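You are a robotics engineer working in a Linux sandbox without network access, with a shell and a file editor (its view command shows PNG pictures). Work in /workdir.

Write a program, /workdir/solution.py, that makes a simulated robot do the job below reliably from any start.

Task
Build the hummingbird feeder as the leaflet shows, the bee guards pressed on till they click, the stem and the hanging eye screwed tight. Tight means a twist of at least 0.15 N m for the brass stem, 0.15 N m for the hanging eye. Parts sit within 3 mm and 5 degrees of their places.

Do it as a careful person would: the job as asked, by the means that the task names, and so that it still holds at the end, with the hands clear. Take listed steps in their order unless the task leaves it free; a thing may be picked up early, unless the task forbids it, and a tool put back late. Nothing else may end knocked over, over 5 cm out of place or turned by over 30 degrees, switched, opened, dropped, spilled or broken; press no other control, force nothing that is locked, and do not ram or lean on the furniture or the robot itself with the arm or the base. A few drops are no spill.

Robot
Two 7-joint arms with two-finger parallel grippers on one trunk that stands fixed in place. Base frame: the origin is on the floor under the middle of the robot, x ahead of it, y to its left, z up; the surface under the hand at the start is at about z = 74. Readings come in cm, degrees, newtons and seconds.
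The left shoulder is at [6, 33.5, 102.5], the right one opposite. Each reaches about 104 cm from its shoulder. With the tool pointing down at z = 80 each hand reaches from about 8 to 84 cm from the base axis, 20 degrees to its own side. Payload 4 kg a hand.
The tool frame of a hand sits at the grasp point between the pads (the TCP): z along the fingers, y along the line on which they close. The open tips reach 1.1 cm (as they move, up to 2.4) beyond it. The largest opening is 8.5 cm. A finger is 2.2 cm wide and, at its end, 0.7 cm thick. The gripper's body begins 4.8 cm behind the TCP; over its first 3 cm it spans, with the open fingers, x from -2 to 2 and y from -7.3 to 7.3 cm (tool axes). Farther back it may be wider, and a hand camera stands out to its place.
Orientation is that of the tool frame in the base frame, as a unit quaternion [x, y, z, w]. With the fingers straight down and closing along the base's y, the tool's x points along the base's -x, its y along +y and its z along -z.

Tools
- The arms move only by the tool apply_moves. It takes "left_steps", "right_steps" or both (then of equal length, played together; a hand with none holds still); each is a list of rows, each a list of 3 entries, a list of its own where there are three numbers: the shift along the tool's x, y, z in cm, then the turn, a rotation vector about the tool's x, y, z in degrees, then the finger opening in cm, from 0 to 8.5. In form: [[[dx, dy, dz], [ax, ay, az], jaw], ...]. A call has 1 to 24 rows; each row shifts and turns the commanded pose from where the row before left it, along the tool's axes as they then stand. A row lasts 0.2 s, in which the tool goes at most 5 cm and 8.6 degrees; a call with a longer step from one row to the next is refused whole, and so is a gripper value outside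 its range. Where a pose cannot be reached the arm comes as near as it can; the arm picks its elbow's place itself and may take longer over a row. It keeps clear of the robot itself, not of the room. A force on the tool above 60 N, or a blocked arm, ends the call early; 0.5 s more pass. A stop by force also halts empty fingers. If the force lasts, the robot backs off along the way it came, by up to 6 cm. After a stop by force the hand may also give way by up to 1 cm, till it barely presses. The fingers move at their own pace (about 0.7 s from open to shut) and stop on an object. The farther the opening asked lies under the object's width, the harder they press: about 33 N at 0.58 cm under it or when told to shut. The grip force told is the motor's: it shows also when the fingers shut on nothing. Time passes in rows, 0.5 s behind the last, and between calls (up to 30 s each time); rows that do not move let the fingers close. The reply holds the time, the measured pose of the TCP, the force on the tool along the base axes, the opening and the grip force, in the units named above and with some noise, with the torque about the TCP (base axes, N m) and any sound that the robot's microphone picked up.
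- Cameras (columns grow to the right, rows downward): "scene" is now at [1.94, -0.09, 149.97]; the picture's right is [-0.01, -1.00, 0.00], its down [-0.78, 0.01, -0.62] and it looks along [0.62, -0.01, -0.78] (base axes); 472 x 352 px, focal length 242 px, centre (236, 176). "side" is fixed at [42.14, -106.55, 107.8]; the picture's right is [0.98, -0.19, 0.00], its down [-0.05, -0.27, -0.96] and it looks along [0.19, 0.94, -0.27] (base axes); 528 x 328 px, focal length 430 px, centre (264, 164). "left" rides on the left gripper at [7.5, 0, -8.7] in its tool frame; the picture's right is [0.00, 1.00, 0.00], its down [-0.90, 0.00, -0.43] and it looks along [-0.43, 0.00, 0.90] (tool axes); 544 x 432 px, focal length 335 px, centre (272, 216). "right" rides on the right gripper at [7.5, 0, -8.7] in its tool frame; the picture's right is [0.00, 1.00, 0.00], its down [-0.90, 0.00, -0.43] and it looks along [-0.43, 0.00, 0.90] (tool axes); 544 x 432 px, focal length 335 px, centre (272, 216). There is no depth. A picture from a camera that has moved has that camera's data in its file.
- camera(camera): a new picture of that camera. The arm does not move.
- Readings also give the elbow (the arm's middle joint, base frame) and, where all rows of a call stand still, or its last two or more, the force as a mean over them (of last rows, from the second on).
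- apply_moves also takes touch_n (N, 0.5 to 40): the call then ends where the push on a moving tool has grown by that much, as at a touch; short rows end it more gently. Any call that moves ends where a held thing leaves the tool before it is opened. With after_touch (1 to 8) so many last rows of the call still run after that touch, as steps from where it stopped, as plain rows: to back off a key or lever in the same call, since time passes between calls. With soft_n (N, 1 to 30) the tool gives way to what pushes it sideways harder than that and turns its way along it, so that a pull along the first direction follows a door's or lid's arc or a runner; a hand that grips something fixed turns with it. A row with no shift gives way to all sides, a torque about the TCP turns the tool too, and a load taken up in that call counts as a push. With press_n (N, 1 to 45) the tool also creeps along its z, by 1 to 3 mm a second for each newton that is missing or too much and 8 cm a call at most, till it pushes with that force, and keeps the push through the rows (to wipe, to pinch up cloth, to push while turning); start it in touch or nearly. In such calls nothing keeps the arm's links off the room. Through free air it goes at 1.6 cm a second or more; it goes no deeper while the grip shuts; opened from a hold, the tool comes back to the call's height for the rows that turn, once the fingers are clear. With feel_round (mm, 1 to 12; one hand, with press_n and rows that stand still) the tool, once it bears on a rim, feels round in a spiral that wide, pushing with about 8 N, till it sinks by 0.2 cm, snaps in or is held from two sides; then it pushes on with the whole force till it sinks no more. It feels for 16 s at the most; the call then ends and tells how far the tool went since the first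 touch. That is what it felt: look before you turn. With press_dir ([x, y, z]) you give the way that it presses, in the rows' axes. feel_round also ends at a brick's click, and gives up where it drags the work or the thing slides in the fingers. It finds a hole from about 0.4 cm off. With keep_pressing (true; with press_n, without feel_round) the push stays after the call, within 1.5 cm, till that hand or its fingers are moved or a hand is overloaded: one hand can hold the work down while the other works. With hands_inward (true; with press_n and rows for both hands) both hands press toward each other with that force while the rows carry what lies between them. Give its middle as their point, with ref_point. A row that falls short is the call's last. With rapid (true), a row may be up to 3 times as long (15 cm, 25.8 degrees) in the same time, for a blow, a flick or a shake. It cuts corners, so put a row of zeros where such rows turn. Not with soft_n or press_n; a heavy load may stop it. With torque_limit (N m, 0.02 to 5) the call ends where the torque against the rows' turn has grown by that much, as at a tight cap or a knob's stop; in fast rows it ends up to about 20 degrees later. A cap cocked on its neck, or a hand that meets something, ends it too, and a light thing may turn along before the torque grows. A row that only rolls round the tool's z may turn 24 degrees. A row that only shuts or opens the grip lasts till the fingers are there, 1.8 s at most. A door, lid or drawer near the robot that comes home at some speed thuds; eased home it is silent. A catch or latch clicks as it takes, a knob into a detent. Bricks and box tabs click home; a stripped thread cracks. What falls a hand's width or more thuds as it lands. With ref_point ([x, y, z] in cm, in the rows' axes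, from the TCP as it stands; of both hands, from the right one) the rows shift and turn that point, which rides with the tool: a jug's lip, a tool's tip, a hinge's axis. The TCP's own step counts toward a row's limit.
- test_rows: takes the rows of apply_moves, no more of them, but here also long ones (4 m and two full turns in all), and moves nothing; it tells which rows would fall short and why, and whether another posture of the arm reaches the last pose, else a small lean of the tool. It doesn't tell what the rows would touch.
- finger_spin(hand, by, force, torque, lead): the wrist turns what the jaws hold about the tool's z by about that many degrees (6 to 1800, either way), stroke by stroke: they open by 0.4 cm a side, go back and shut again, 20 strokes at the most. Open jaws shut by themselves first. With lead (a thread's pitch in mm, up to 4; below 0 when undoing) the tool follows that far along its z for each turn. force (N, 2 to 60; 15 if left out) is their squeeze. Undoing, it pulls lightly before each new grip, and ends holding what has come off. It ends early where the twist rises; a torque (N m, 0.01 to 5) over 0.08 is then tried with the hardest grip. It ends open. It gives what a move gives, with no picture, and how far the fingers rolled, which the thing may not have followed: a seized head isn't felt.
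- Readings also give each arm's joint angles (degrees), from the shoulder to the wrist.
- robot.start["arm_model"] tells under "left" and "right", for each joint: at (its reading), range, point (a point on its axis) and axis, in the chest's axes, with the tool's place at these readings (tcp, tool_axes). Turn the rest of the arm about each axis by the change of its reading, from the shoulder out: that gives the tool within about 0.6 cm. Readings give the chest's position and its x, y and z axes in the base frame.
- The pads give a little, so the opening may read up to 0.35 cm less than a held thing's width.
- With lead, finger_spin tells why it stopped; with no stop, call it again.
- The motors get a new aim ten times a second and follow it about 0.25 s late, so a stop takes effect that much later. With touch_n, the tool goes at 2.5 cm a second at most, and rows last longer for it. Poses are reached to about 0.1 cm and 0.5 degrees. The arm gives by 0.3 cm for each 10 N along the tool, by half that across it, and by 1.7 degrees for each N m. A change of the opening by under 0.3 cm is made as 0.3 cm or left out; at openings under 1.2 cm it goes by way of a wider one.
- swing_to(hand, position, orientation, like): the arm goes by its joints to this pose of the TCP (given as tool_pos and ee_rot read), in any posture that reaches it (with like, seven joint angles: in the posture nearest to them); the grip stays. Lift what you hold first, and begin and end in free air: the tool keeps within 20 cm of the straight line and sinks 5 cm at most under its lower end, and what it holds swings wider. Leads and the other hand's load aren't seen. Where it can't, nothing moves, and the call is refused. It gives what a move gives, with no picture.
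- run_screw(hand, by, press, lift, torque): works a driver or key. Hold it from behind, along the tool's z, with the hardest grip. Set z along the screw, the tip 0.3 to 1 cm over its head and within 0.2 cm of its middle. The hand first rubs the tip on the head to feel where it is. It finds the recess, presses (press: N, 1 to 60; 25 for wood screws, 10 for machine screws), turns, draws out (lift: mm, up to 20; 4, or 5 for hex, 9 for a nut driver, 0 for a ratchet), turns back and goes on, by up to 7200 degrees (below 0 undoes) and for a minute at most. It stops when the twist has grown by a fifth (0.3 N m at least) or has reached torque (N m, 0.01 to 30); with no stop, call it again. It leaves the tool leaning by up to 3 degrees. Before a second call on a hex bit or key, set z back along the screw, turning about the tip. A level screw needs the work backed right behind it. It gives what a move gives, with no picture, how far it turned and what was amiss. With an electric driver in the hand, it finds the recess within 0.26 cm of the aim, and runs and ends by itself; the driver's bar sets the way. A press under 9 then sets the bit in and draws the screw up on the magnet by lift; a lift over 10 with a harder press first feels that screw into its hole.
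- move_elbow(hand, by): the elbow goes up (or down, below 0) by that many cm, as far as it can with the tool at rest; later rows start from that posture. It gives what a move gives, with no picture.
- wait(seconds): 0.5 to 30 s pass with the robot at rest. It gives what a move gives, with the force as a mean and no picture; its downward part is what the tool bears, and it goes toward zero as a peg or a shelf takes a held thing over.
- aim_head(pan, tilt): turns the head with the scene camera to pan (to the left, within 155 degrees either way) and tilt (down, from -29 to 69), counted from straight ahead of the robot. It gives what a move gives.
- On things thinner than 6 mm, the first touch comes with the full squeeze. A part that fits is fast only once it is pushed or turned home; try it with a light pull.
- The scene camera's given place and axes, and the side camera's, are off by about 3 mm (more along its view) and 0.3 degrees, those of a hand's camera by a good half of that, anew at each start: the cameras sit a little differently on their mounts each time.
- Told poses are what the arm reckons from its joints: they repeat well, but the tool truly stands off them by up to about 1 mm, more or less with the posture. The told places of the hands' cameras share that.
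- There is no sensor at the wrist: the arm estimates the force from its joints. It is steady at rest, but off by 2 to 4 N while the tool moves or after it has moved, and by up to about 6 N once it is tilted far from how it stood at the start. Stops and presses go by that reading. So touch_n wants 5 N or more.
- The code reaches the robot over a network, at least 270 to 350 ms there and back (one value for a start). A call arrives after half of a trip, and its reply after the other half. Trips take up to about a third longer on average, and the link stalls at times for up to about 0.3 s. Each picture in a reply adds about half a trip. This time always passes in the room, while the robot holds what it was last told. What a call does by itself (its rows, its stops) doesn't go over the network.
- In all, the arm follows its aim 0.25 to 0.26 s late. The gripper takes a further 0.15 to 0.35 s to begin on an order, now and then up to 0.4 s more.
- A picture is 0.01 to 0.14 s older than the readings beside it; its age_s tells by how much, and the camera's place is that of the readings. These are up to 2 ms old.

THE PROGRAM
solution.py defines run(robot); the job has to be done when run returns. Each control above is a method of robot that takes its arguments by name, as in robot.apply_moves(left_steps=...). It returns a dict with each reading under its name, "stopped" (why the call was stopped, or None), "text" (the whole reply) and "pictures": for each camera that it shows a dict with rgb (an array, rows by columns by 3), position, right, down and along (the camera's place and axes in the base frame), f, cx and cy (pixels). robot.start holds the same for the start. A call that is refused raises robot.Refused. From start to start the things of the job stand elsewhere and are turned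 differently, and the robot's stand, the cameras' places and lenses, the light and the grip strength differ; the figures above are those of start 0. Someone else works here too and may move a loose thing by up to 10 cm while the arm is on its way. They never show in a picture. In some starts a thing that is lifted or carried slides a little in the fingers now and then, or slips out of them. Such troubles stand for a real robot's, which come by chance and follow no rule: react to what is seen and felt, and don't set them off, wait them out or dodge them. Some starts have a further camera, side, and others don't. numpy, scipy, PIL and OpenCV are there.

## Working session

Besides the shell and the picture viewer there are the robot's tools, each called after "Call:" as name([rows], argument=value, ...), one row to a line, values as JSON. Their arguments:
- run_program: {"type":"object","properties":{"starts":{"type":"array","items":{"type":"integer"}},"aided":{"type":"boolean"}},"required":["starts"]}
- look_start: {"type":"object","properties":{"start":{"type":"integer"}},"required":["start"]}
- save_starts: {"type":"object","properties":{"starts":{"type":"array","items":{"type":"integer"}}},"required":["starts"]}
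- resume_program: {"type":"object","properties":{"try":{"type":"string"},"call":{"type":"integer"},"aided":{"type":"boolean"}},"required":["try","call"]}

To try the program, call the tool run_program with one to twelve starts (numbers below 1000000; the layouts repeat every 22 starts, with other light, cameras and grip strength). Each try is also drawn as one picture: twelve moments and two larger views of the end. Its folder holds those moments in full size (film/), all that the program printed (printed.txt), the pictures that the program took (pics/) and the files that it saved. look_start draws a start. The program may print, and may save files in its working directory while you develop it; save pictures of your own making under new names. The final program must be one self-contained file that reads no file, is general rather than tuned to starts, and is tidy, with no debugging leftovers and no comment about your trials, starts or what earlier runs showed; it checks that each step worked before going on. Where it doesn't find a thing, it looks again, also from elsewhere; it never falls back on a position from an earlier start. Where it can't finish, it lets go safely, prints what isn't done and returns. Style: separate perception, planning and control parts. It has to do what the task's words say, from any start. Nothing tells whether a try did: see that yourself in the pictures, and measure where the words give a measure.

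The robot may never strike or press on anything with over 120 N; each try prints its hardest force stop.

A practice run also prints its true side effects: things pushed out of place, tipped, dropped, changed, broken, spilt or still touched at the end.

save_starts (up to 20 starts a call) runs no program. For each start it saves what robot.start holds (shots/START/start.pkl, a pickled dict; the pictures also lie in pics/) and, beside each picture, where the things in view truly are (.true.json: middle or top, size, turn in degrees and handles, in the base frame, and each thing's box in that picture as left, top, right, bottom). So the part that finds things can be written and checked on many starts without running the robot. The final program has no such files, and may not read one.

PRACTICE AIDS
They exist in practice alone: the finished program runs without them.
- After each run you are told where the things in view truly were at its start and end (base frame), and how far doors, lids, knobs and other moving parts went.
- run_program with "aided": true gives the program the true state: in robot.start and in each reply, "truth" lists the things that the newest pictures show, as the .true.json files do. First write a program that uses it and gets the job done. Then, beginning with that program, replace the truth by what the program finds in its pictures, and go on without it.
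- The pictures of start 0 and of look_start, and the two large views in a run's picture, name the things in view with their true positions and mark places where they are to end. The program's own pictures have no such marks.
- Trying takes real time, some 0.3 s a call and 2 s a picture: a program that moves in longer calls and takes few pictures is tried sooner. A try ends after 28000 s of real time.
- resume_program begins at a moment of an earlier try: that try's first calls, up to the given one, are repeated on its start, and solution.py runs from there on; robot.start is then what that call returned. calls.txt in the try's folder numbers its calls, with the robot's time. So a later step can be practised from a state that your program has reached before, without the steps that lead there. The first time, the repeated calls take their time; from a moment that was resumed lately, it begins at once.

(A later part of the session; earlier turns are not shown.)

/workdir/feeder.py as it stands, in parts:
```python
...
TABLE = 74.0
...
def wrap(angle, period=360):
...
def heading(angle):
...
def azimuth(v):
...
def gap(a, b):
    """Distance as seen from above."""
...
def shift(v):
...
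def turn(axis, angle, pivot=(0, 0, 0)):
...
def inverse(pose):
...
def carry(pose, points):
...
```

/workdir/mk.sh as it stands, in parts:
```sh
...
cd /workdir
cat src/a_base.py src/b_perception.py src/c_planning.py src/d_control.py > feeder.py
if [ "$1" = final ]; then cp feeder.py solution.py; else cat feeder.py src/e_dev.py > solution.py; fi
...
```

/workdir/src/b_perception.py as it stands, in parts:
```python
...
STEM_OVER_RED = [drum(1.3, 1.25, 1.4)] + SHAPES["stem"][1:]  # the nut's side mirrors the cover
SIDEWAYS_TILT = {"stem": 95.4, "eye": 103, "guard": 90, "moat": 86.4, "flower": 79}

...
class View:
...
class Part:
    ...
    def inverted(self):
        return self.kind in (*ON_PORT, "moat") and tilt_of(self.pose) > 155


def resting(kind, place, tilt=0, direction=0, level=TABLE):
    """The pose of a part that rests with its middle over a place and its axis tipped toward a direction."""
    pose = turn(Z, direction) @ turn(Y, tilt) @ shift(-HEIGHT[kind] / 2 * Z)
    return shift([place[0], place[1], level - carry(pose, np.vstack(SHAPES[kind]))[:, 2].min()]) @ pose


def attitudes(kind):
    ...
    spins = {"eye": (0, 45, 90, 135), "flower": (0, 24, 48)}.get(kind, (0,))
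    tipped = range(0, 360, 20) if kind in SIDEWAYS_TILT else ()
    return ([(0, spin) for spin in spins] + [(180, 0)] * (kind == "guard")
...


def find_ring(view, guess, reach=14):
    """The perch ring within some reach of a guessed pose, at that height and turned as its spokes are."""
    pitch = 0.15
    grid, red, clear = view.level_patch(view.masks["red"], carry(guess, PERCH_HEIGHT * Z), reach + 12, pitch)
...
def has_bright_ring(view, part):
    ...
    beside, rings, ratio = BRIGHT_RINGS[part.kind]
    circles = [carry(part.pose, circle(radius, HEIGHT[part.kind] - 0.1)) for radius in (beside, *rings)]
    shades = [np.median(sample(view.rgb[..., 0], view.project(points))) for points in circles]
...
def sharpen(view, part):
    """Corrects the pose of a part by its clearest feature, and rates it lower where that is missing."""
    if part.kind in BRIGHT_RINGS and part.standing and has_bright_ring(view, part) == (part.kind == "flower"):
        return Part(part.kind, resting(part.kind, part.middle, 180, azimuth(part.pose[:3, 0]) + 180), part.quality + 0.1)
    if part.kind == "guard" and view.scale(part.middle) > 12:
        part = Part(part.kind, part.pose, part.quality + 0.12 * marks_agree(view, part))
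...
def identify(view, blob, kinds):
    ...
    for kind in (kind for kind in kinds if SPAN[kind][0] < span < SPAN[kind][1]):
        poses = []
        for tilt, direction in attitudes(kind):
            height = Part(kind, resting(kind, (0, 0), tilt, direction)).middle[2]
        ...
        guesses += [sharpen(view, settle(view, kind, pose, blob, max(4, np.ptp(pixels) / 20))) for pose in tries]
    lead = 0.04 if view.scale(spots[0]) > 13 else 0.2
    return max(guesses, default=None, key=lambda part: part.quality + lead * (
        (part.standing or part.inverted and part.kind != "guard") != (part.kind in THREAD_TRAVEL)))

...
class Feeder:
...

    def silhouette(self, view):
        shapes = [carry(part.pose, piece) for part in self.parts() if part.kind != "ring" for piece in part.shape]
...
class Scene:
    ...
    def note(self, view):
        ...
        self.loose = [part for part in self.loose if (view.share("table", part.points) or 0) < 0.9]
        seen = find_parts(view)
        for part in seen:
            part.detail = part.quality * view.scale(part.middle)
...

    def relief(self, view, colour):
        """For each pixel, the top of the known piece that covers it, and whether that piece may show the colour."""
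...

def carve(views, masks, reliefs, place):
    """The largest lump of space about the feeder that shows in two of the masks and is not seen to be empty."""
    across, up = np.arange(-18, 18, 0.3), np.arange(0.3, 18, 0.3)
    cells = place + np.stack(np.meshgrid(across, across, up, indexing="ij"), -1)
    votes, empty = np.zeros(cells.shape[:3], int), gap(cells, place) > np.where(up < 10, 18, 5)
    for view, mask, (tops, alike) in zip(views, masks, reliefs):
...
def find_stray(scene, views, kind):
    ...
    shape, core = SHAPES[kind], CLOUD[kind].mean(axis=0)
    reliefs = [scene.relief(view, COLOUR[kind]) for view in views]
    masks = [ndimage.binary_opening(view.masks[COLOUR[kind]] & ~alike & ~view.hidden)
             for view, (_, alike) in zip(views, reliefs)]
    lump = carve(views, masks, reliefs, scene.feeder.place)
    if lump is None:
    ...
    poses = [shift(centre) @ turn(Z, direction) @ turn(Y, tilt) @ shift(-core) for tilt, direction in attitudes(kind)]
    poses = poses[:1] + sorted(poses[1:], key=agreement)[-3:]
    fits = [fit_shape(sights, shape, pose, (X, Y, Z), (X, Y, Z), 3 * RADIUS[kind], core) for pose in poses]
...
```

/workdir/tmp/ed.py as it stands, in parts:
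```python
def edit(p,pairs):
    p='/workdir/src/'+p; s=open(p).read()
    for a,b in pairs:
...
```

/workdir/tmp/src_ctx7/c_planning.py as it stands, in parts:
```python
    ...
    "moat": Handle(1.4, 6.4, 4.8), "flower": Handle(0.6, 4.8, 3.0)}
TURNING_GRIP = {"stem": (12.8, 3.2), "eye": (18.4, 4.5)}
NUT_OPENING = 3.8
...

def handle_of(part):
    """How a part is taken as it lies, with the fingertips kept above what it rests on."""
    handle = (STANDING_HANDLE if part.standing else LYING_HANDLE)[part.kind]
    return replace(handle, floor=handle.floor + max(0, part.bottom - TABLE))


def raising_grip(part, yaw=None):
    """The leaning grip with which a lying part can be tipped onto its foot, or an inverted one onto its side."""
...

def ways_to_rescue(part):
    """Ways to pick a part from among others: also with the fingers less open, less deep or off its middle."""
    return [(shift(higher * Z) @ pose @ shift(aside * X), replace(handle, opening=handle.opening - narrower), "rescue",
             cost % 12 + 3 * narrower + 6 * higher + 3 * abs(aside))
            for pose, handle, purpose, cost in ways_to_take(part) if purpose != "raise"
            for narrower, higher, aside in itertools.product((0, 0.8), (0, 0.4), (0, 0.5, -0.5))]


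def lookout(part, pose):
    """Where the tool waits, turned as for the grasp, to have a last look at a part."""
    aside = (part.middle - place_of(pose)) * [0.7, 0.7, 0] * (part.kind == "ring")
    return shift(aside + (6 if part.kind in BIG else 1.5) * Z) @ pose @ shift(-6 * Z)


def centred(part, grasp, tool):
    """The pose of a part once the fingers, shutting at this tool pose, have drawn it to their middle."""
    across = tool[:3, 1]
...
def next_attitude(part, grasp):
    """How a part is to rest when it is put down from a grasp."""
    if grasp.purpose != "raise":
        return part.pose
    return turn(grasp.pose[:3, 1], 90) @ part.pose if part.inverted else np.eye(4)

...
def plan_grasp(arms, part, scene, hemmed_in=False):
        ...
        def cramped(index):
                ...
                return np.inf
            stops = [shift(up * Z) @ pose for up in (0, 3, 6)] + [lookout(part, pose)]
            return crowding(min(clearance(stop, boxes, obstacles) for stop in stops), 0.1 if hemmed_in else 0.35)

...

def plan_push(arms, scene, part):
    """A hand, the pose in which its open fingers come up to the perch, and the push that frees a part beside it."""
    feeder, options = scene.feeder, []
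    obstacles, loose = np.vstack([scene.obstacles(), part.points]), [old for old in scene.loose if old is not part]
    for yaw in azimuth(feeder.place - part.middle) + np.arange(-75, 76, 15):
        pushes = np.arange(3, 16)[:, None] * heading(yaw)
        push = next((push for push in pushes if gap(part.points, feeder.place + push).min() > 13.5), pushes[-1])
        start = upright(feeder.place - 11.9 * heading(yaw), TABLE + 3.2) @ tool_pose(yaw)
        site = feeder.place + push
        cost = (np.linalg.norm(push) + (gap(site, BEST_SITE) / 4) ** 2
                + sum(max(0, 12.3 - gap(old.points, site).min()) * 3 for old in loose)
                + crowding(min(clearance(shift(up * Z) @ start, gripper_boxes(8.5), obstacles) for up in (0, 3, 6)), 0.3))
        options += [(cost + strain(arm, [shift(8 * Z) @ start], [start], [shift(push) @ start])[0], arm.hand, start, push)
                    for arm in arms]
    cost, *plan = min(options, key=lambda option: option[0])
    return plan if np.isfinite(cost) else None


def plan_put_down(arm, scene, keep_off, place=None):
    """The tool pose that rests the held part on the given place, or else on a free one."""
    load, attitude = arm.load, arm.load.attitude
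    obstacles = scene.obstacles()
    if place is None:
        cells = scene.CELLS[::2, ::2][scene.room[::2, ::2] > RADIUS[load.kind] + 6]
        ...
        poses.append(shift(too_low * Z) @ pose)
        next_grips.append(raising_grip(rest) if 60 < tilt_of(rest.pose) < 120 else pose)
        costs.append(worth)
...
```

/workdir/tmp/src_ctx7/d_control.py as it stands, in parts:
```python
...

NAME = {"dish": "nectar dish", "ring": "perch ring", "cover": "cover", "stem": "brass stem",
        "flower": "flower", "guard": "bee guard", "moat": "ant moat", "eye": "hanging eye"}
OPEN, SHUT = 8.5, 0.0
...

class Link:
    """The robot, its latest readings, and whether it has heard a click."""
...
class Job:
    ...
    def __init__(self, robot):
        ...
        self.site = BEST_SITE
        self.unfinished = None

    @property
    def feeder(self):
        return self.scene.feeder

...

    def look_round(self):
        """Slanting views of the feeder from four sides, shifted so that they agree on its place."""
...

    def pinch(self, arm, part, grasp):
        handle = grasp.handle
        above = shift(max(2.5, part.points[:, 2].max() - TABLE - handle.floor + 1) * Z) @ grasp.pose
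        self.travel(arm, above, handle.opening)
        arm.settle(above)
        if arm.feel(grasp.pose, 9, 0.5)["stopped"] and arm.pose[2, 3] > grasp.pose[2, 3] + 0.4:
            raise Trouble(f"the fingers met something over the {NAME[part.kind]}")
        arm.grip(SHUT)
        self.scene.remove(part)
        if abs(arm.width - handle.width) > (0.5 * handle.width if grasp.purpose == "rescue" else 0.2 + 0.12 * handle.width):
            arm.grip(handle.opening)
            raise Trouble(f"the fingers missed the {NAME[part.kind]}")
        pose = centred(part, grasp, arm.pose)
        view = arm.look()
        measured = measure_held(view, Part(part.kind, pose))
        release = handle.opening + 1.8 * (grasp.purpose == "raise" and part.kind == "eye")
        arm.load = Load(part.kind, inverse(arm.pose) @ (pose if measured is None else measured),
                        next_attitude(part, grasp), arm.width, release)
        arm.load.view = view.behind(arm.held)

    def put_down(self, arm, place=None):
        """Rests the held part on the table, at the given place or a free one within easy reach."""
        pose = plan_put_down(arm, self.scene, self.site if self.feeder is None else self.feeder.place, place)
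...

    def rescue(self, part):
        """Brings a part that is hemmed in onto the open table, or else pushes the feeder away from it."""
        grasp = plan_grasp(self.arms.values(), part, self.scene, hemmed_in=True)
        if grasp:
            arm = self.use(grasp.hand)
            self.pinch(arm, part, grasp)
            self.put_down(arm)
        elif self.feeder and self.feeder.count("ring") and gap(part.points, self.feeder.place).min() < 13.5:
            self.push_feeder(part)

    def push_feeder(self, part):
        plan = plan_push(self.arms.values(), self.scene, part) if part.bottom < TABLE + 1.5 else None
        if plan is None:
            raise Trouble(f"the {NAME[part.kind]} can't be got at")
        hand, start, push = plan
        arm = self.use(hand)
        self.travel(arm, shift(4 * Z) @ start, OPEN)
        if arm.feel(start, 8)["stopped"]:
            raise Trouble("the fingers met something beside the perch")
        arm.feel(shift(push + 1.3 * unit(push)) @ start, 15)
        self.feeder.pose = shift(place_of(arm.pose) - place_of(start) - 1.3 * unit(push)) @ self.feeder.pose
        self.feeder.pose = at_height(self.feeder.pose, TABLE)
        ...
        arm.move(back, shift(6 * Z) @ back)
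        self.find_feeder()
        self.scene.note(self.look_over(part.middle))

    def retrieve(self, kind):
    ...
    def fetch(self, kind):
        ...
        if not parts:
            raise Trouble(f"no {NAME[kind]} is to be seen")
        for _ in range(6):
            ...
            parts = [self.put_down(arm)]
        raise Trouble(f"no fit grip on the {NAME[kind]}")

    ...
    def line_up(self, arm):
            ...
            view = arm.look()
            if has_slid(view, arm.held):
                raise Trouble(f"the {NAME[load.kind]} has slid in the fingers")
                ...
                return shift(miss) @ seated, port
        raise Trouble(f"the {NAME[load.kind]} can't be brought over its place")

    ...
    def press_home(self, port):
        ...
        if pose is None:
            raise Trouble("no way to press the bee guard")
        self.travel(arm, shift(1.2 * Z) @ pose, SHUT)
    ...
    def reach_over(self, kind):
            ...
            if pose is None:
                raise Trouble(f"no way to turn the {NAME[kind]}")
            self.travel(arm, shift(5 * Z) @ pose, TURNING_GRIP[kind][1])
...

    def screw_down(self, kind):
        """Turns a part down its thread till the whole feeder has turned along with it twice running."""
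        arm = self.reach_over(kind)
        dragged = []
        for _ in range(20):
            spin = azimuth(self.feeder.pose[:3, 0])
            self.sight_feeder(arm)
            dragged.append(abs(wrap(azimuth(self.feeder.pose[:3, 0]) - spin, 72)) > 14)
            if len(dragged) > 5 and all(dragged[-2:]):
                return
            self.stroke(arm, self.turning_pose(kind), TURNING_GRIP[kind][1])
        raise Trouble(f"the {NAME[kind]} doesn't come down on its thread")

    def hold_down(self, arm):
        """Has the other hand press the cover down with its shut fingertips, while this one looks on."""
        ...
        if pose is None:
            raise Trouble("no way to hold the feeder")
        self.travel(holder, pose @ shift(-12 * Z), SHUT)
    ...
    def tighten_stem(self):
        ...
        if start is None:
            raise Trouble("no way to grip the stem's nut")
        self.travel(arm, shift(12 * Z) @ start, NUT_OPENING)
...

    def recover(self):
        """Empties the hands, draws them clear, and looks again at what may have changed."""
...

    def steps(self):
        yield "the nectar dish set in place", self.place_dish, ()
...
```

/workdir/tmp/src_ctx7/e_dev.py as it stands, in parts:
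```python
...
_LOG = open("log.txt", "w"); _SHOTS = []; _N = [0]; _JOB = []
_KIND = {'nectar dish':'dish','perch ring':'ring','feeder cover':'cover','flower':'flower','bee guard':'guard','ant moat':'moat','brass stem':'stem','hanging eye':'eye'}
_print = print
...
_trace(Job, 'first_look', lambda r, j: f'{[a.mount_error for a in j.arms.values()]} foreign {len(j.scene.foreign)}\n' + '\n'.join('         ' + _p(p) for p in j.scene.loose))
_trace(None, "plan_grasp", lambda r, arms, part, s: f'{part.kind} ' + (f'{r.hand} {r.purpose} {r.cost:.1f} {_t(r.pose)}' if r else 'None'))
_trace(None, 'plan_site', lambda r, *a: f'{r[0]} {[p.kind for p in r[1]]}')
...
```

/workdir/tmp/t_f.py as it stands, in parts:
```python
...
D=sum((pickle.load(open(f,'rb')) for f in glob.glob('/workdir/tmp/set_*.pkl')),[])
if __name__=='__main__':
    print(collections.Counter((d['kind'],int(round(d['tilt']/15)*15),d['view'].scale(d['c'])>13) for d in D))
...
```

View /workdir/tmp/m.png

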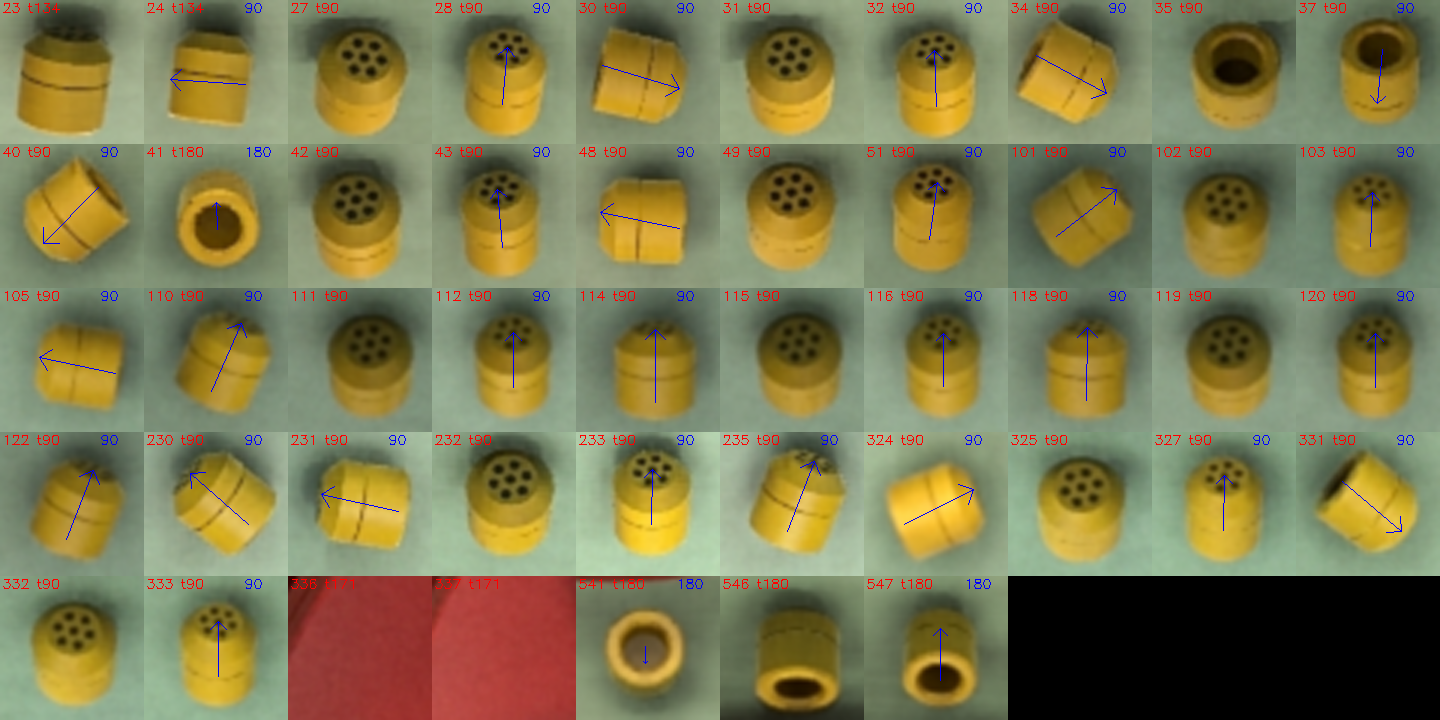

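```bash
cd /workdir; python3 - <<'E'
import re,glob,collections
W=collections.defaultdict(list)
for f in sorted(glob.glob('runs/02[67]_*/log.txt')):
    w0=None; kind=None
    for l in open(f):
        m=re.search(r'plan_grasp \S+ (\w+) \w+ (\w+)',l)
        if m: kind=m[1]
        m=re.search(r' w (\S+) F',l)
        if m and 'pinch.grip' in l: w0=float(m[1])
        if m and 'line_up.travel' in l: w=float(m[1])
        if 'line_up.look' in l: W[kind].append(round(w-w0,2))
for k,a in W.items(): a.sort(); print(k,len(a),a[:4],a[-3:])
E
cat > tmp/e6.py <<'E'
import sys; sys.path[:0]=['/workdir/tmp']
from ed import edit
def between(f,a,b):
    s=open('/workdir/src/'+f).read(); return s[s.index(a):s.index(b,s.index(a))]
P='b_perception.py'
edit(P,[
('''SIDEWAYS_TILT = {"stem": 95.4, "eye": 103, "guard": 90, "moat": 86.4, "flower": 79}''',
 '''FALLEN_TILTS = {"stem": (95.4,), "eye": (103,), "guard": (90, 180), "moat": (86.4, 180), "flower": (79, 180)}'''),
('''        return self.kind in (*ON_PORT, "moat") and tilt_of(self.pose) > 155
''','''        return tilt_of(self.pose) > 155

    @property
    def lying(self):
        return not (self.standing or self.inverted)

    def levelled(self):
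        """This part as it would rest on the table, in the nearest attitude that it can keep there."""
        tilt = tilt_of(self.pose)
        usual = min((0, *FALLEN_TILTS.get(self.kind, ())), key=lambda usual: abs(usual - tilt))
        turned = Part(self.kind, turn(heading(azimuth(self.pose[:3, 2]) + 90), usual - tilt, self.middle) @ self.pose)
        return Part(self.kind, shift((TABLE - turned.bottom) * Z) @ turned.pose)
'''),
('def resting(kind, place, tilt=0, direction=0, level=TABLE):','def resting(kind, place, tilt, direction):'),
('place[1], level - carry(','place[1], TABLE - carry('),
(between(P,'    tipped = range(0, 360, 20)','\n\ndef find_ring'),
'''    return [(tilt, direction) for tilt in (0, *FALLEN_TILTS.get(kind, ()))
            for direction in (range(0, 360, 20) if tilt % 180 else spins)]
'''),
('''    circles = [carry(part.pose, circle(radius, HEIGHT[part.kind] - 0.1)) for radius in (beside, *rings)]''',
 '''    circles = [circle(radius, HEIGHT[part.kind] / 2 - 0.1, part.middle) for radius in (beside, *rings)]'''),
(between(P,'    if part.kind in BRIGHT_RINGS and','    if part.kind == "guard" and view.scale'),
'''    if part.kind in BRIGHT_RINGS and not part.lying and (
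            has_bright_ring(view, part) != (part.standing if part.kind == "moat" else part.inverted)):
        return Part(part.kind, part.pose, part.quality / 2)
'''),
(between(P,'        poses = []\n        for tilt, direction in attitudes','    lead = 0.04'),
'''        parts = []
        for tilt, direction in attitudes(kind):
            height = Part(kind, resting(kind, (0, 0), tilt, direction)).middle[2]
            place = view.on_level(middle, height) if span < 11 else (spots.min(axis=0) + spots.max(axis=0)) / 2
            parts.append(Part(kind, resting(kind, place, tilt, direction)))
        parts.sort(key=lambda part: -view.overlap(part.shape, part.pose, blob))
        lying = [part for part in parts if part.lying]
        tries = [*[part for part in parts if part.standing][:1], *[part for part in parts if part.inverted][:1],
                 *lying[:2], *[part for part in lying if part.pose[:3, 2] @ lying[0].pose[:3, 2] < -0.5][:2]]
        guesses += [sharpen(view, settle(view, kind, part.pose, blob, max(4, np.ptp(pixels) / 20))) for part in tries]
'''),
('''        (part.standing or part.inverted and part.kind != "guard") != (part.kind in THREAD_TRAVEL)))''',
 '''        part.lying if part.kind in THREAD_TRAVEL else part.standing))'''),
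('''        seen = find_parts(view)
''','''        seen = [part for part in find_parts(view) if not (self.feeder and self.feeder.room_to(part) < 0)]
'''),
('''    def silhouette(self, view):''','''    def room_to(self, part):
        """How far a part is from the feeder's outline, as seen from above."""
        return gap(part.points, self.place).min() - max(RADIUS[kind] for kind in self.fitted)

    def silhouette(self, view):'''),
('''    def relief(self, view, colour):''','''    def beyond_table(self, view):
        """The pixels that don't show the table top or what is on it."""
        spots = view.on_level(np.indices(view.size)[::-1].transpose(1, 2, 0), TABLE)
        return sample(self.room, (spots - self.CELLS[0, 0])[..., 1::-1]) < 2.5

    def relief(self, view, colour):'''),
('''def carve(views, masks, reliefs, place):''','''def carve(views, masks, reliefs, place, ceiling):'''),
('np.arange(0.3, 18, 0.3)','np.arange(0.3, ceiling, 0.3)'),
('np.where(up < 10, 18, 5)','np.where(up < 8, 18, 6)'),
('''    reliefs = [scene.relief(''','''    views = [view.without(scene.beyond_table(view)) for view in views]
    reliefs = [scene.relief('''),
('carve(views, masks, reliefs, scene.feeder.place)','carve(views, masks, reliefs, scene.feeder.place, SEAT[kind] + 4.5)'),
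('''    poses = poses[:1] + sorted(poses[1:], key=agreement)[-3:]''','''    poses = poses[:1] + sorted(poses[1:], key=agreement)[-4:]'''),
])
C='c_planning.py'
edit(C,[
('''TURNING_GRIP = {''','''FLOWER_BY_FACES = Handle(0.6, 2.8, 1.2, 1.4)
TURNING_GRIP = {'''),
(between(C,'def handle_of','def raising_grip'),'''def handle_of(part):
    return (STANDING_HANDLE if part.standing else LYING_HANDLE)[part.kind]


'''),
(between(C,'def ways_to_rescue','def lookout'),'''def ways_to_rescue(part):
    """Ways to pick up a part that may lean among others: also less open, less deep or off its middle."""
    level = part.levelled()
    ways = [(pose, handle, cost % 12) for pose, handle, purpose, cost in ways_to_take(level) if purpose != "raise"]
    if part.kind == "flower" and level.lying:
        ways += [(grip_pose(tool_pose(azimuth(level.pose[:3, 2]) + side, lean), level.middle + 0.6 * Z, FLOWER_BY_FACES),
                  FLOWER_BY_FACES, 4 + abs(lean) / 10) for side in (90, -90) for lean in (0, 20, -20)]
    tip = part.pose @ inverse(level.pose)
    ways = [(tip @ shift(higher * Z) @ pose @ shift(aside * X), replace(handle, opening=handle.opening - narrower),
             "rescue", cost + 3 * narrower + 6 * higher + 3 * abs(aside))
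            for pose, handle, cost in ways if (tip @ pose)[2, 2] < -0.7
            for narrower, higher, aside in itertools.product((0, 0.8), (0, 0.4), (0, 0.5, -0.5))]
    return [way for way in ways if lowest(way[0], finger_boxes(way[1].width)[:2]) > part.bottom - TABLE + 0.1]


'''),
('''    if grasp.purpose != "raise":
        return part.pose
''','''    if grasp.purpose != "raise":
        return part.levelled().pose
'''),
('''            stops = [shift(up * Z) @ pose for up in (0, 3, 6)] + [lookout(part, pose)]
''','''            end = finger_end(handle.width)
            boxes.append(((-1.1, 1.1), (-handle.opening / 2, handle.opening / 2), (end - 3.75, end)))
            stops = [shift(up * Z) @ pose for up in (0, 3, 6)] + [lookout(part, pose)]
'''),
(between(C,'def plan_push','def plan_put_down'),'''def plan_push(arms, scene, part):
    """A hand, the pose in which its open fingers come up to the perch, and a push that takes the feeder to a good site.

    Where a part is given, the push leads away from it.
    """
    feeder, options, lengths = scene.feeder, [], np.arange(4, 16)
    rooms = [(old, 12.3) for old in scene.loose if old is not part] + [(part, 13.5)] * bool(part)
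    obstacles = np.vstack([scene.obstacles()] + [old.points for old, _ in rooms])
    for yaw in azimuth(feeder.place - part.middle) + np.arange(-75, 76, 15) if part else range(0, 360, 15):
        sites = feeder.place + lengths[:, None] * heading(yaw)
        costs = lengths / 2 + (gap(sites, BEST_SITE) / 4) ** 2 + 4 * sum(
            np.maximum(room - gap(old.points[:, None], sites).min(axis=0), 0) for old, room in rooms)
        push = sites[costs.argmin()] - feeder.place
        start = upright(feeder.place - 11.9 * heading(yaw), TABLE + 3.2) @ tool_pose(yaw)
        stages = [shift(8 * Z) @ start], [start], [shift(push) @ start]
        cost = costs.min() + crowding(
            min(clearance(shift(up * Z) @ start, gripper_boxes(8.5), obstacles) for up in (0, 3, 6)), 0.3)
        options += [(cost + strain(arm, *stages)[0], arm.hand, start, push) for arm in arms]
    cost, *plan = min(options, key=lambda option: option[0])
    return plan if np.isfinite(cost) else None


'''),
('raising_grip(rest) if 60 < tilt_of(rest.pose) < 120 else pose','raising_grip(rest) if rest.lying else pose'),
])
K='d_control.py'
edit(K,[
('''class Link:''','''class Obstructed(Trouble):
    """A step went wrong that may succeed with the feeder standing elsewhere."""


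class Link:'''),
('''        self.unfinished = None

    @property
    def feeder''','''        self.unfinished = None
        self.pushed = False

    @property
    def feeder'''),
(between(K,'    def pinch(self','    def put_down'),'''    def pinch(self, arm, part, grasp):
        handle, rescuing = grasp.handle, grasp.purpose == "rescue"
        depth = part.points[:, 2].max() - TABLE - lowest(grasp.pose, finger_boxes(handle.opening))
        above = shift(max(2.5, depth + 1) * Z) @ grasp.pose
        self.travel(arm, above, handle.opening)
        arm.settle(above)
        if arm.feel(grasp.pose, 9, 0.5)["stopped"] and arm.pose[2, 3] > grasp.pose[2, 3] + 0.4:
            raise Trouble(f"the fingers met something over the {NAME[part.kind]}")
        arm.grip(SHUT)
        self.scene.remove(part)
        if abs(arm.width - handle.width) > 0.2 + (0.22 if rescuing else 0.12) * handle.width:
            arm.grip(handle.opening)
            raise Trouble(f"the fingers missed the {NAME[part.kind]}")
        pose = centred(part, grasp, arm.pose)
        view = arm.look()
        measured = None if rescuing else measure_held(view, Part(part.kind, pose))
        release = handle.opening + 1.8 * (grasp.purpose == "raise" and part.kind == "eye")
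        arm.load = Load(part.kind, inverse(arm.pose) @ (pose if measured is None else measured),
                        next_attitude(part, grasp), arm.width, release)
        arm.load.view = view.behind(arm.held)

'''),
(between(K,'    def rescue(self','        hand, start, push = plan'),'''    def rescue(self, part):
        """Frees a part that is hemmed in: the feeder is pushed away from it, or it is picked out and put down."""
        beside = self.feeder and self.feeder.count("ring") and self.feeder.room_to(part) < 3 and part.bottom < TABLE + 1.5
        grasp = plan_grasp(self.arms.values(), part, self.scene, hemmed_in=True)
        if beside and (not grasp or part.bottom < TABLE + 0.7 and not self.pushed):
            self.push_feeder(part)
            self.scene.note(self.look_over(part.middle))
        elif grasp:
            arm = self.use(grasp.hand)
            self.pinch(arm, part, grasp)
            self.put_down(arm)
        else:
            raise Obstructed(f"the {NAME[part.kind]} can't be got at")

    def push_feeder(self, away_from=None):
        """Slides the feeder to a better site, with the open fingers against its perch."""
        self.pushed = True
        plan = plan_push(self.arms.values(), self.scene, away_from)
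        if plan is None:
            raise Trouble("no way to push the feeder")
'''),
('''        self.find_feeder()
        self.scene.note(self.look_over(part.middle))
''','''        self.find_feeder()
'''),
('raise Trouble(f"no {NAME[kind]} is to be seen")','raise Obstructed(f"no {NAME[kind]} is to be seen")'),
('raise Trouble(f"no fit grip on','raise Obstructed(f"no fit grip on'),
('''            if has_slid(view, arm.held):''','''            if has_slid(view, arm.held) or abs(arm.width - load.width) > 0.28:'''),
('raise Trouble(f"the {NAME[load.kind]} can\'t be brought over','raise Obstructed(f"the {NAME[load.kind]} can\'t be brought over'),
('raise Trouble("no way to press','raise Obstructed("no way to press'),
('raise Trouble(f"no way to turn','raise Obstructed(f"no way to turn'),
('raise Trouble("no way to hold','raise Obstructed("no way to hold'),
('raise Trouble("no way to grip','raise Obstructed("no way to grip'),
(between(K,'    def screw_down','    def hold_down'),'''    def screw_down(self, kind):
        """Turns a part down its thread till the whole feeder has twice turned along with it."""
        arm = self.reach_over(kind)
        dragged = 0
        for _ in range(14):
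            spin = azimuth(self.feeder.pose[:3, 0])
            self.sight_feeder(arm)
            dragged += abs(wrap(azimuth(self.feeder.pose[:3, 0]) - spin, 72)) > 10
            if dragged == 2:
                return
            self.stroke(arm, self.turning_pose(kind), TURNING_GRIP[kind][1])

'''),
(between(K,'    def recover(self)','    def steps'),'''    def recover(self, trouble):
        """Empties the hands, draws them clear, looks again at what may have changed, and moves the feeder if need be."""
        for arm in (self.arm, self.other(self.arm)):
            self.free_hand(arm)
        self.scene.note(self.look_over(place_of(self.arm.pose)))
        if self.feeder:
            self.find_feeder()
            if isinstance(trouble, Obstructed) and self.feeder.count("ring"):
                self.push_feeder()

    def attempt(self, step, *arguments):
        last, self.pushed = None, False
        for _ in range(10):
            try:
                if last:
                    self.recover(last)
                return step(*arguments)
            except Trouble as trouble:
                print(f"Trouble: {trouble}.")
                last = trouble
        raise last

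'''),
])
E
python3 tmp/e6.py; sed -i 's/_trace(None, "plan_grasp", lambda r, arms, part, s:/_trace(None, "plan_grasp", lambda r, arms, part, s:/' src/e_dev.py; ./mk.sh
cat > tmp/t_stray.py <<'E'
import sys,time; sys.path[:0]=['/workdir/tmp']
from rp import *
KIND={'nectar dish':'dish','perch ring':'ring','feeder cover':'cover','flower':'flower','bee guard':'guard','ant moat':'moat','brass stem':'stem','hanging eye':'eye'}
def episodes(run,S):
    L=open(f'/workdir/runs/{run}/log.txt').read().split('\n')
    idx=[i for i,s in enumerate(S) if 'look_round' in s['tag']]
    for k in range(0,len(idx)-3,4):
        four=idx[k:k+4]; f=feeder_of(S[four[0]])
        kind=next(k for k in('ring','cover','stem','flower','guard','moat','eye') if f.count(k)<COUNT[k])
        yield four,kind
def setup(run,S,four):
    job=job_at(run,S[four[0]]['n']-1,S); views=[view(S[i],S) for i in four]; places=[]
    job.scene.feeder=feeder_of(S[four[0]])
    for v in views: job.feeder.follow(v); places.append(job.feeder.place.copy())
    m=np.median(places,axis=0); job.feeder.pose=shift(m-job.feeder.place)@job.feeder.pose
    for v,p in zip(views,places): v.eye+=(m-p)*(gap(m,p)<0.6)
    job.scene.loose=[p for p in job.scene.loose if job.feeder.room_to(p)>0]
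    return job,views
if __name__=='__main__':
  for run in sys.argv[1:]:
    S=load(run); last=None
    for four,kind in episodes(run,S):
        f=feeder_of(S[four[0]])
        T={tuple(t['centre']):t for i in four for t in S[i]['truth'] if KIND.get(t['name'])==kind}
        T=[t for t in T.values() if gap(t['centre'],f.place)<19 and not(t['tilt']%180<3 and abs(gap(t['centre'],f.place)-5.1)<0.4 and kind in ON_PORT and t['centre'][2]>78)]
        key=(kind,[np.round(t['centre']).tolist() for t in T[:1]])
        if key==last: continue
        last=key
        job,views=setup(run,S,four); t0=time.time(); p=find_stray(job.scene,views,kind); t1=time.time()
        tr=[(t['centre'],t['tilt'],round(gap(t['centre'],f.place),1)) for t in T[:2]]
        if p is None: print(run[4:],four[0],kind,'None',tr); continue
        g=plan_grasp(job.arms.values(),p,job.scene,hemmed_in=True)
        print(run[4:],four[0],kind,p.middle,f't{tilt_of(p.pose):.0f} q{p.quality:.2f} b{p.bottom-74:.1f}',str(tr).replace('np.float64',''),g and f'cost {g.cost:.1f} w{g.handle.width} l{tilt_of(g.pose@turn(X,180)):.0f}',f'{t1-t0:.0f}s {time.time()-t1:.0f}s',flush=True)
E
(timeout 570 python3 tmp/t_stray.py 027_start1{3,5,6,8} 027_start20 > tmp/o1.txt 2>&1 & timeout 570 python3 tmp/t_stray.py 027_start1{4,7,9} > tmp/o2.txt 2>&1; wait); cat tmp/o1.txt tmp/o2.txt
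```

```text
ring 17 [0.0, 0.0, 0.0, 0.0] [0.0, 0.0, 0.0]
cover 14 [-0.08, -0.08, -0.04, -0.03] [0.0, 0.0, 0.0]
stem 14 [0.0, 0.0, 0.0, 0.0] [0.0, 0.0, 0.0]
flower 65 [-0.06, -0.06, 0.0, 0.0] [0.0, 0.0, 0.04]
guard 73 [-0.36, 0.0, 0.0, 0.0] [0.0, 0.0, 0.04]
moat 10 [-0.08, 0.0, 0.0, 0.0] [0.0, 0.0, 0.0]
eye 9 [-0.04, -0.03, 0.0, 0.0] [0.0, 0.0, 0.0]
start13 47 flower [42.74 -9.29 77.48] t25 q0.78 b2.4 [([42.6, -9.4, 77.4], 42, (9.5))] cost 8.1 w3.0 l17 1s 3s
start13 133 guard [58.93 -2.8  74.84] t88 q0.89 b0.0 [([59.0, -2.9, 74.8], 90, (9.6))] None 1s 8s
start13 158 guard [41.24  0.55 78.58] t3 q0.88 b3.8 [([41.2, 0.5, 78.6], 0, (4.4))] cost 9.6 w1.6 l32 1s 10s
start13 171 moat [52.01  7.61 76.68] t121 q0.64 b0.0 [([52.1, 7.7, 76.7], 60, (12.0))] cost 7.1 w4.8 l20 1s 1s
start15 95 moat [53.18  4.04 79.19] t42 q0.85 b2.6 [([53.2, 4.1, 79.1], 44, (8.4))] cost 2.3 w4.8 l42 1s 1s
start16 28 cover [60.87  1.45 77.2 ] t13 q0.69 b0.0 [([60.9, 1.4, 77.3], 14, (13.2))] cost 4.3 w2.5 l13 0s 1s
start16 34 cover [60.73  1.78 77.28] t14 q0.76 b0.0 [([60.8, 1.8, 77.3], 14, (13.3))] cost 2.9 w2.5 l16 0s 1s
start16 58 cover [60.4   2.71 77.24] t13 q0.75 b0.0 [([60.4, 2.7, 77.3], 14, (13.3))] cost 2.6 w2.5 l13 0s 1s
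start18 29 cover [50.82 -5.94 77.33] t14 q0.83 b0.0 [([50.7, -5.9, 77.3], 14, (13.1))] cost 0.9 w2.5 l14 0s 1s
start18 59 cover [51.66 -6.07 77.31] t14 q0.81 b0.0 [([51.5, -6.0, 77.3], 14, (13.2))] cost 0.9 w2.5 l14 0s 1s
start20 17 ring None [([49.2, 8.1, 76.6], 13, np.float64(14.4))]
start20 122 stem [59.37 10.11 75.02] t96 q0.77 b0.0 [] cost 1.6 w0.8 l1 1s 1s
start20 161 flower None []
start14 23 cover [56.41  3.75 76.96] t11 q0.59 b0.0 [([56.4, 4.0, 77.1], 13, (15.1))] cost 2.4 w2.5 l11 0s 1s
start14 189 flower [47.08  5.55 74.79] t9 q0.74 b0.0 [([47.2, 5.6, 74.6], 0, (11.4))] cost 5.6 w3.0 l10 1s 2s
start14 207 flower [50.11  7.38 78.73] t13 q0.78 b3.9 [([50.2, 7.4, 78.4], 0, (7.3))] cost 2.0 w3.0 l13 1s 1s
start17 19 ring [47.11  2.94 77.49] t15 q0.75 b0.7 [([47.1, 2.9, 77.5], 15, (3.6))] cost 2.1 w0.72 l15 1s 0s
start17 69 flower [49.59  7.14 77.63] t17 q0.74 b2.7 [([49.6, 7.2, 77.5], 23, (9.3))] cost 5.6 w3.0 l17 1s 1s
start17 131 guard [54.53  5.65 74.8 ] t178 q0.93 b0.0 [([54.6, 5.7, 74.8], 180, (10.8))] None 1s 9s
start17 141 guard [53.13  4.99 81.5 ] t25 q0.52 b6.5 [([58.8, 5.8, 81.4], 9, (4.6)), ([57.2, 8.8, 74.8], 171, (4.3))] cost 1.9 w1.6 l25 1s 1s
start19 24 ring [49.2  16.65 76.72] t14 q0.68 b0.0 [([49.2, 16.6, 76.7], 14, (12.2))] cost 2.2 w0.72 l14 1s 0s
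start19 30 ring [48.64 16.12 76.8 ] t15 q0.71 b0.0 [([48.6, 16.1, 76.8], 15, (11.5))] cost 1.9 w0.72 l15 1s 0s
start19 51 stem [42.41  8.43 82.45] t0 q0.47 b3.8 [([42.4, 8.4, 82.5], 0, (2.6))] cost 1.4 w0.5 l0 1s 1s
start19 75 flower [49.47 -0.37 77.07] t68 q0.83 b1.7 [([55.9, 14.8, 74.6], 0, (15.2)), ([49.6, -0.4, 76.7], 67, (9.0))] cost 12.7 w1.2 l23 1s 4s
```

```bash
cd /workdir; ls; wc -l src/*; cat mk.sh; cat src/a_base.py
```

```text
feeder.py
mk.sh
pics
runs
shots
solution.py
src
start0
tmp
   188 src/a_base.py
   757 src/b_perception.py
   513 src/c_planning.py
   712 src/d_control.py
    98 src/e_dev.py
  2268 total
#!/bin/bash
cd /workdir
cat src/a_base.py src/b_perception.py src/c_planning.py src/d_control.py > feeder.py
if [ "$1" = final ]; then cp feeder.py solution.py; else cat feeder.py src/e_dev.py > solution.py; fi
python3 -c "import ast;ast.parse(open('solution.py').read())"
"""Builds the hummingbird feeder of the leaflet with two arms and their hand cameras.

The file has four parts: models of the parts and the gripper, perception, planning and
control.  Lengths are in cm, angles in degrees, and poses are 4 x 4 matrices in the base frame.
"""
import copy
import itertools
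import re
from contextlib import suppress
from dataclasses import dataclass, replace

import cv2
import numpy as np
from scipy import ndimage
from scipy.optimize import least_squares
from scipy.spatial import cKDTree
from scipy.spatial.transform import Rotation

# ======================================================================================
# Models
# ======================================================================================

TABLE = 74.0
X, Y, Z = np.eye(3)


def unit(v):
    return v / np.linalg.norm(v)


def wrap(angle, period=360):
    return (angle + period / 2) % period - period / 2


def heading(angle):
    return np.array([np.cos(np.radians(angle)), np.sin(np.radians(angle)), 0])


def azimuth(v):
    return np.degrees(np.arctan2(v[1], v[0]))


def gap(a, b):
    """Distance as seen from above."""
    return np.linalg.norm(np.asarray(a)[..., :2] - np.asarray(b)[..., :2], axis=-1)


def shift(v):
    pose = np.eye(4)
    pose[:3, 3] = v
    return pose


def turn(axis, angle, pivot=(0, 0, 0)):
    pose = np.eye(4)
    pose[:3, :3] = cv2.Rodrigues(np.radians(angle) * np.asarray(axis, float))[0]
    pose[:3, 3] = pivot - pose[:3, :3] @ pivot
    return pose


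def rotation_vector(pose):
    return Rotation.from_matrix(pose[:3, :3]).as_rotvec(degrees=True)


def inverse(pose):
    return np.linalg.inv(pose)


def carry(pose, points):
    return np.asarray(points) @ pose[:3, :3].T + pose[:3, 3]


def place_of(pose):
    return pose[:3, 3]


def tilt_of(pose):
    return np.degrees(np.arccos(np.clip(pose[2, 2], -1, 1)))


def upright(place, height, spin=0):
    return shift([place[0], place[1], height]) @ turn(Z, spin)


def at_height(pose, height):
    return shift(Z * (height - pose[2, 3])) @ pose


# A shape is a list of convex pieces, each given by its corner points.  A part's frame has its
# origin in the middle of its foot and z along its axis.

def circle(radius, z, centre=(0, 0, 0), count=None):
    angles = np.linspace(0, 2 * np.pi, count or int(12 + 7 * radius), endpoint=False)
    return np.c_[radius * np.cos(angles), radius * np.sin(angles), np.full(len(angles), z)] + centre


def lathe(*profile, centre=(0, 0, 0)):
    """A convex solid of revolution through these (radius, height) pairs."""
    return np.vstack([circle(radius, z, centre) for radius, z in profile])


def drum(radius, bottom, top, centre=(0, 0, 0)):
    return lathe((radius, bottom), (radius, top), centre=centre)


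def hoop(radius, section, count):
    """A ring about z with this cross-section, given as (outward, upward) pairs."""
    cuts = [np.array([(radius + out) * heading(angle) + up * Z for out, up in section])
            for angle in np.linspace(0, 360, count + 1)]
    return [np.vstack(pair) for pair in zip(cuts, cuts[1:])]


def round_section(radius, z):
    return circle(radius, 0, (0, z, 0), 12)[:, :2]


def box(x, y, z):
    return np.array(list(itertools.product(x, y, z)), float)


def cloud(shape, pitch=0.6):
    """Points spread through a shape, its corners first."""
    points = list(shape)
    for piece in shape:
        ends = piece[::max(1, len(piece) // 40)]
        for share in np.linspace(0, 0.5, int(np.ptp(piece, axis=0).max() / pitch / 2) + 2)[1:]:
            points.append((ends[:, None] * share + ends * (1 - share)).reshape(-1, 3))
    points = np.vstack(points)
    return points[np.unique(np.round(points / pitch), axis=0, return_index=True)[1]]


def fivefold(piece):
    return [carry(turn(Z, 72 * k), piece) for k in range(5)]


BIG, ON_PORT = ("dish", "ring", "cover"), ("flower", "guard")
PORT_RADIUS, PORT_TOP, PLATE_TOP, BOSS_TOP = 5.1, 2.9, 0.85, 2.5
PERCH_RADIUS, PERCH_HEIGHT = 10.1, 1.28
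DISH_BODY = [lathe((6.0, 0), (8.1, 1.3), (8.1, 1.5)), drum(7.38, 1.5, 3.27)]
ROD = [drum(0.25, 3.3, 6.4)]
PERCH = hoop(PERCH_RADIUS, round_section(0.31, PERCH_HEIGHT), 60)
THREAD = [drum(0.25, 5.8, 9.4)]
SHAPES = {
    "dish": DISH_BODY + ROD,
    "ring": PERCH + hoop(7.73, [(-0.2, 0), (0.2, 0), (0.2, 1.27), (-0.2, 1.27)], 48)
    + fivefold(np.vstack([box([7.9], [-0.2, 0.2], [0.9, 1.3]), box([10.0], [-0.2, 0.2], [1.1, 1.5])])),
    "cover": [lathe((7.85, 0), (7.93, 0.4), (7.93, PLATE_TOP)), drum(1.3, PLATE_TOP, BOSS_TOP)]
    + fivefold(drum(0.42, PLATE_TOP, PORT_TOP, (PORT_RADIUS, 0, 0))),
    "stem": [drum(1.3, 0, 1.4), drum(0.4, 1.4, 5.4), drum(0.9, 5.4, 5.8)] + THREAD,
    "flower": fivefold(np.vstack([circle(1.27, 0), circle(0.86, 1.2, (0.8, 0, 0))])),
    "guard": [lathe((0.81, 0), (0.81, 1.23), (0.47, 1.57))],
    "moat": [lathe((2.28, 0), (2.44, 2.55)), drum(0.7, 2.5, 2.8)],
    "eye": [lathe((1.1, 0), (1.1, 1.3), (0.8, 1.7))]
    + [carry(shift(3.35 * Z) @ turn(Y, 90), piece) for piece in hoop(1.63, round_section(0.22, 0), 24)],
}
HEIGHT = {kind: np.vstack(shape)[:, 2].max() for kind, shape in SHAPES.items()}
CLOUD = {kind: cloud(shape, 0.8 if kind in BIG else 0.35) for kind, shape in SHAPES.items()}
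RADIUS = {kind: max(gap(points, Z).max(), HEIGHT[kind] / 2) for kind, points in CLOUD.items()}

# Heights of a part's foot above the table: where it meets what it goes on, and where it ends.
ENTRY = {"ring": 3.3, "cover": 6.4, "stem": 6.4, "flower": 5.8, "guard": 5.8, "moat": 14.75, "eye": 14.75}
SEAT = {"ring": 1.5, "cover": 2.9, "stem": 5.37, "flower": 3.77, "guard": 5.0, "moat": 11.05, "eye": 13.8}
THREAD_TRAVEL = {"stem": 0.5, "eye": 0.42}
SHORT_OF_SEAT = {"guard": 0.2, **THREAD_TRAVEL}


def finger_end(width):
    """How far the fingertips reach beyond the TCP at this opening."""
    return np.sqrt(5.75 ** 2 - (width / 2 - 0.55) ** 2) - 3.3


def finger_boxes(width):
    """Pads, their backs and the links of both fingers, as (x, y, z) ranges in the tool frame."""
    side, end = width / 2, finger_end(width)
    one = [((-1.1, 1.1), (side, side + 0.75), (end - 3.75, end)),
           ((-0.75, 0.75), (side + 0.75, side + 1.4), (end - 3.75, end - 0.65)),
           ((-2.0, 2.0), (side + 0.3, side + 2.0), (-5.5, end - 3.8)),
           ((-1.4, 1.4), (side + 0.3, side + 3.9), (-6.0, end - 3.9)),
           ((-2.0, 2.0), (0, max(5.2, side + 3.1)), (-8.0, -4.8))]
    return [(x, sorted(sign * np.array(y)), z) for x, y, z in one for sign in (1, -1)]


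def gripper_boxes(width):
    """The fingers, then the body, the block on its back, the camera and the camera's mount."""
    return finger_boxes(width) + [
        ((-3.0, 3.0), (-4.2, 4.2), (-10.0, -8.0)), ((-4.2, 4.2), (-4.2, 4.2), (-31.0, -10.0)),
        ((-5.4, -2.7), (-1.3, 1.3), (-12.0, -8.4)), ((6.7, 9.7), (-1.5, 1.5), (-11.5, -8.3)),
        ((2.0, 8.2), (-2.5, 2.5), (-17.5, -11.0))]
```

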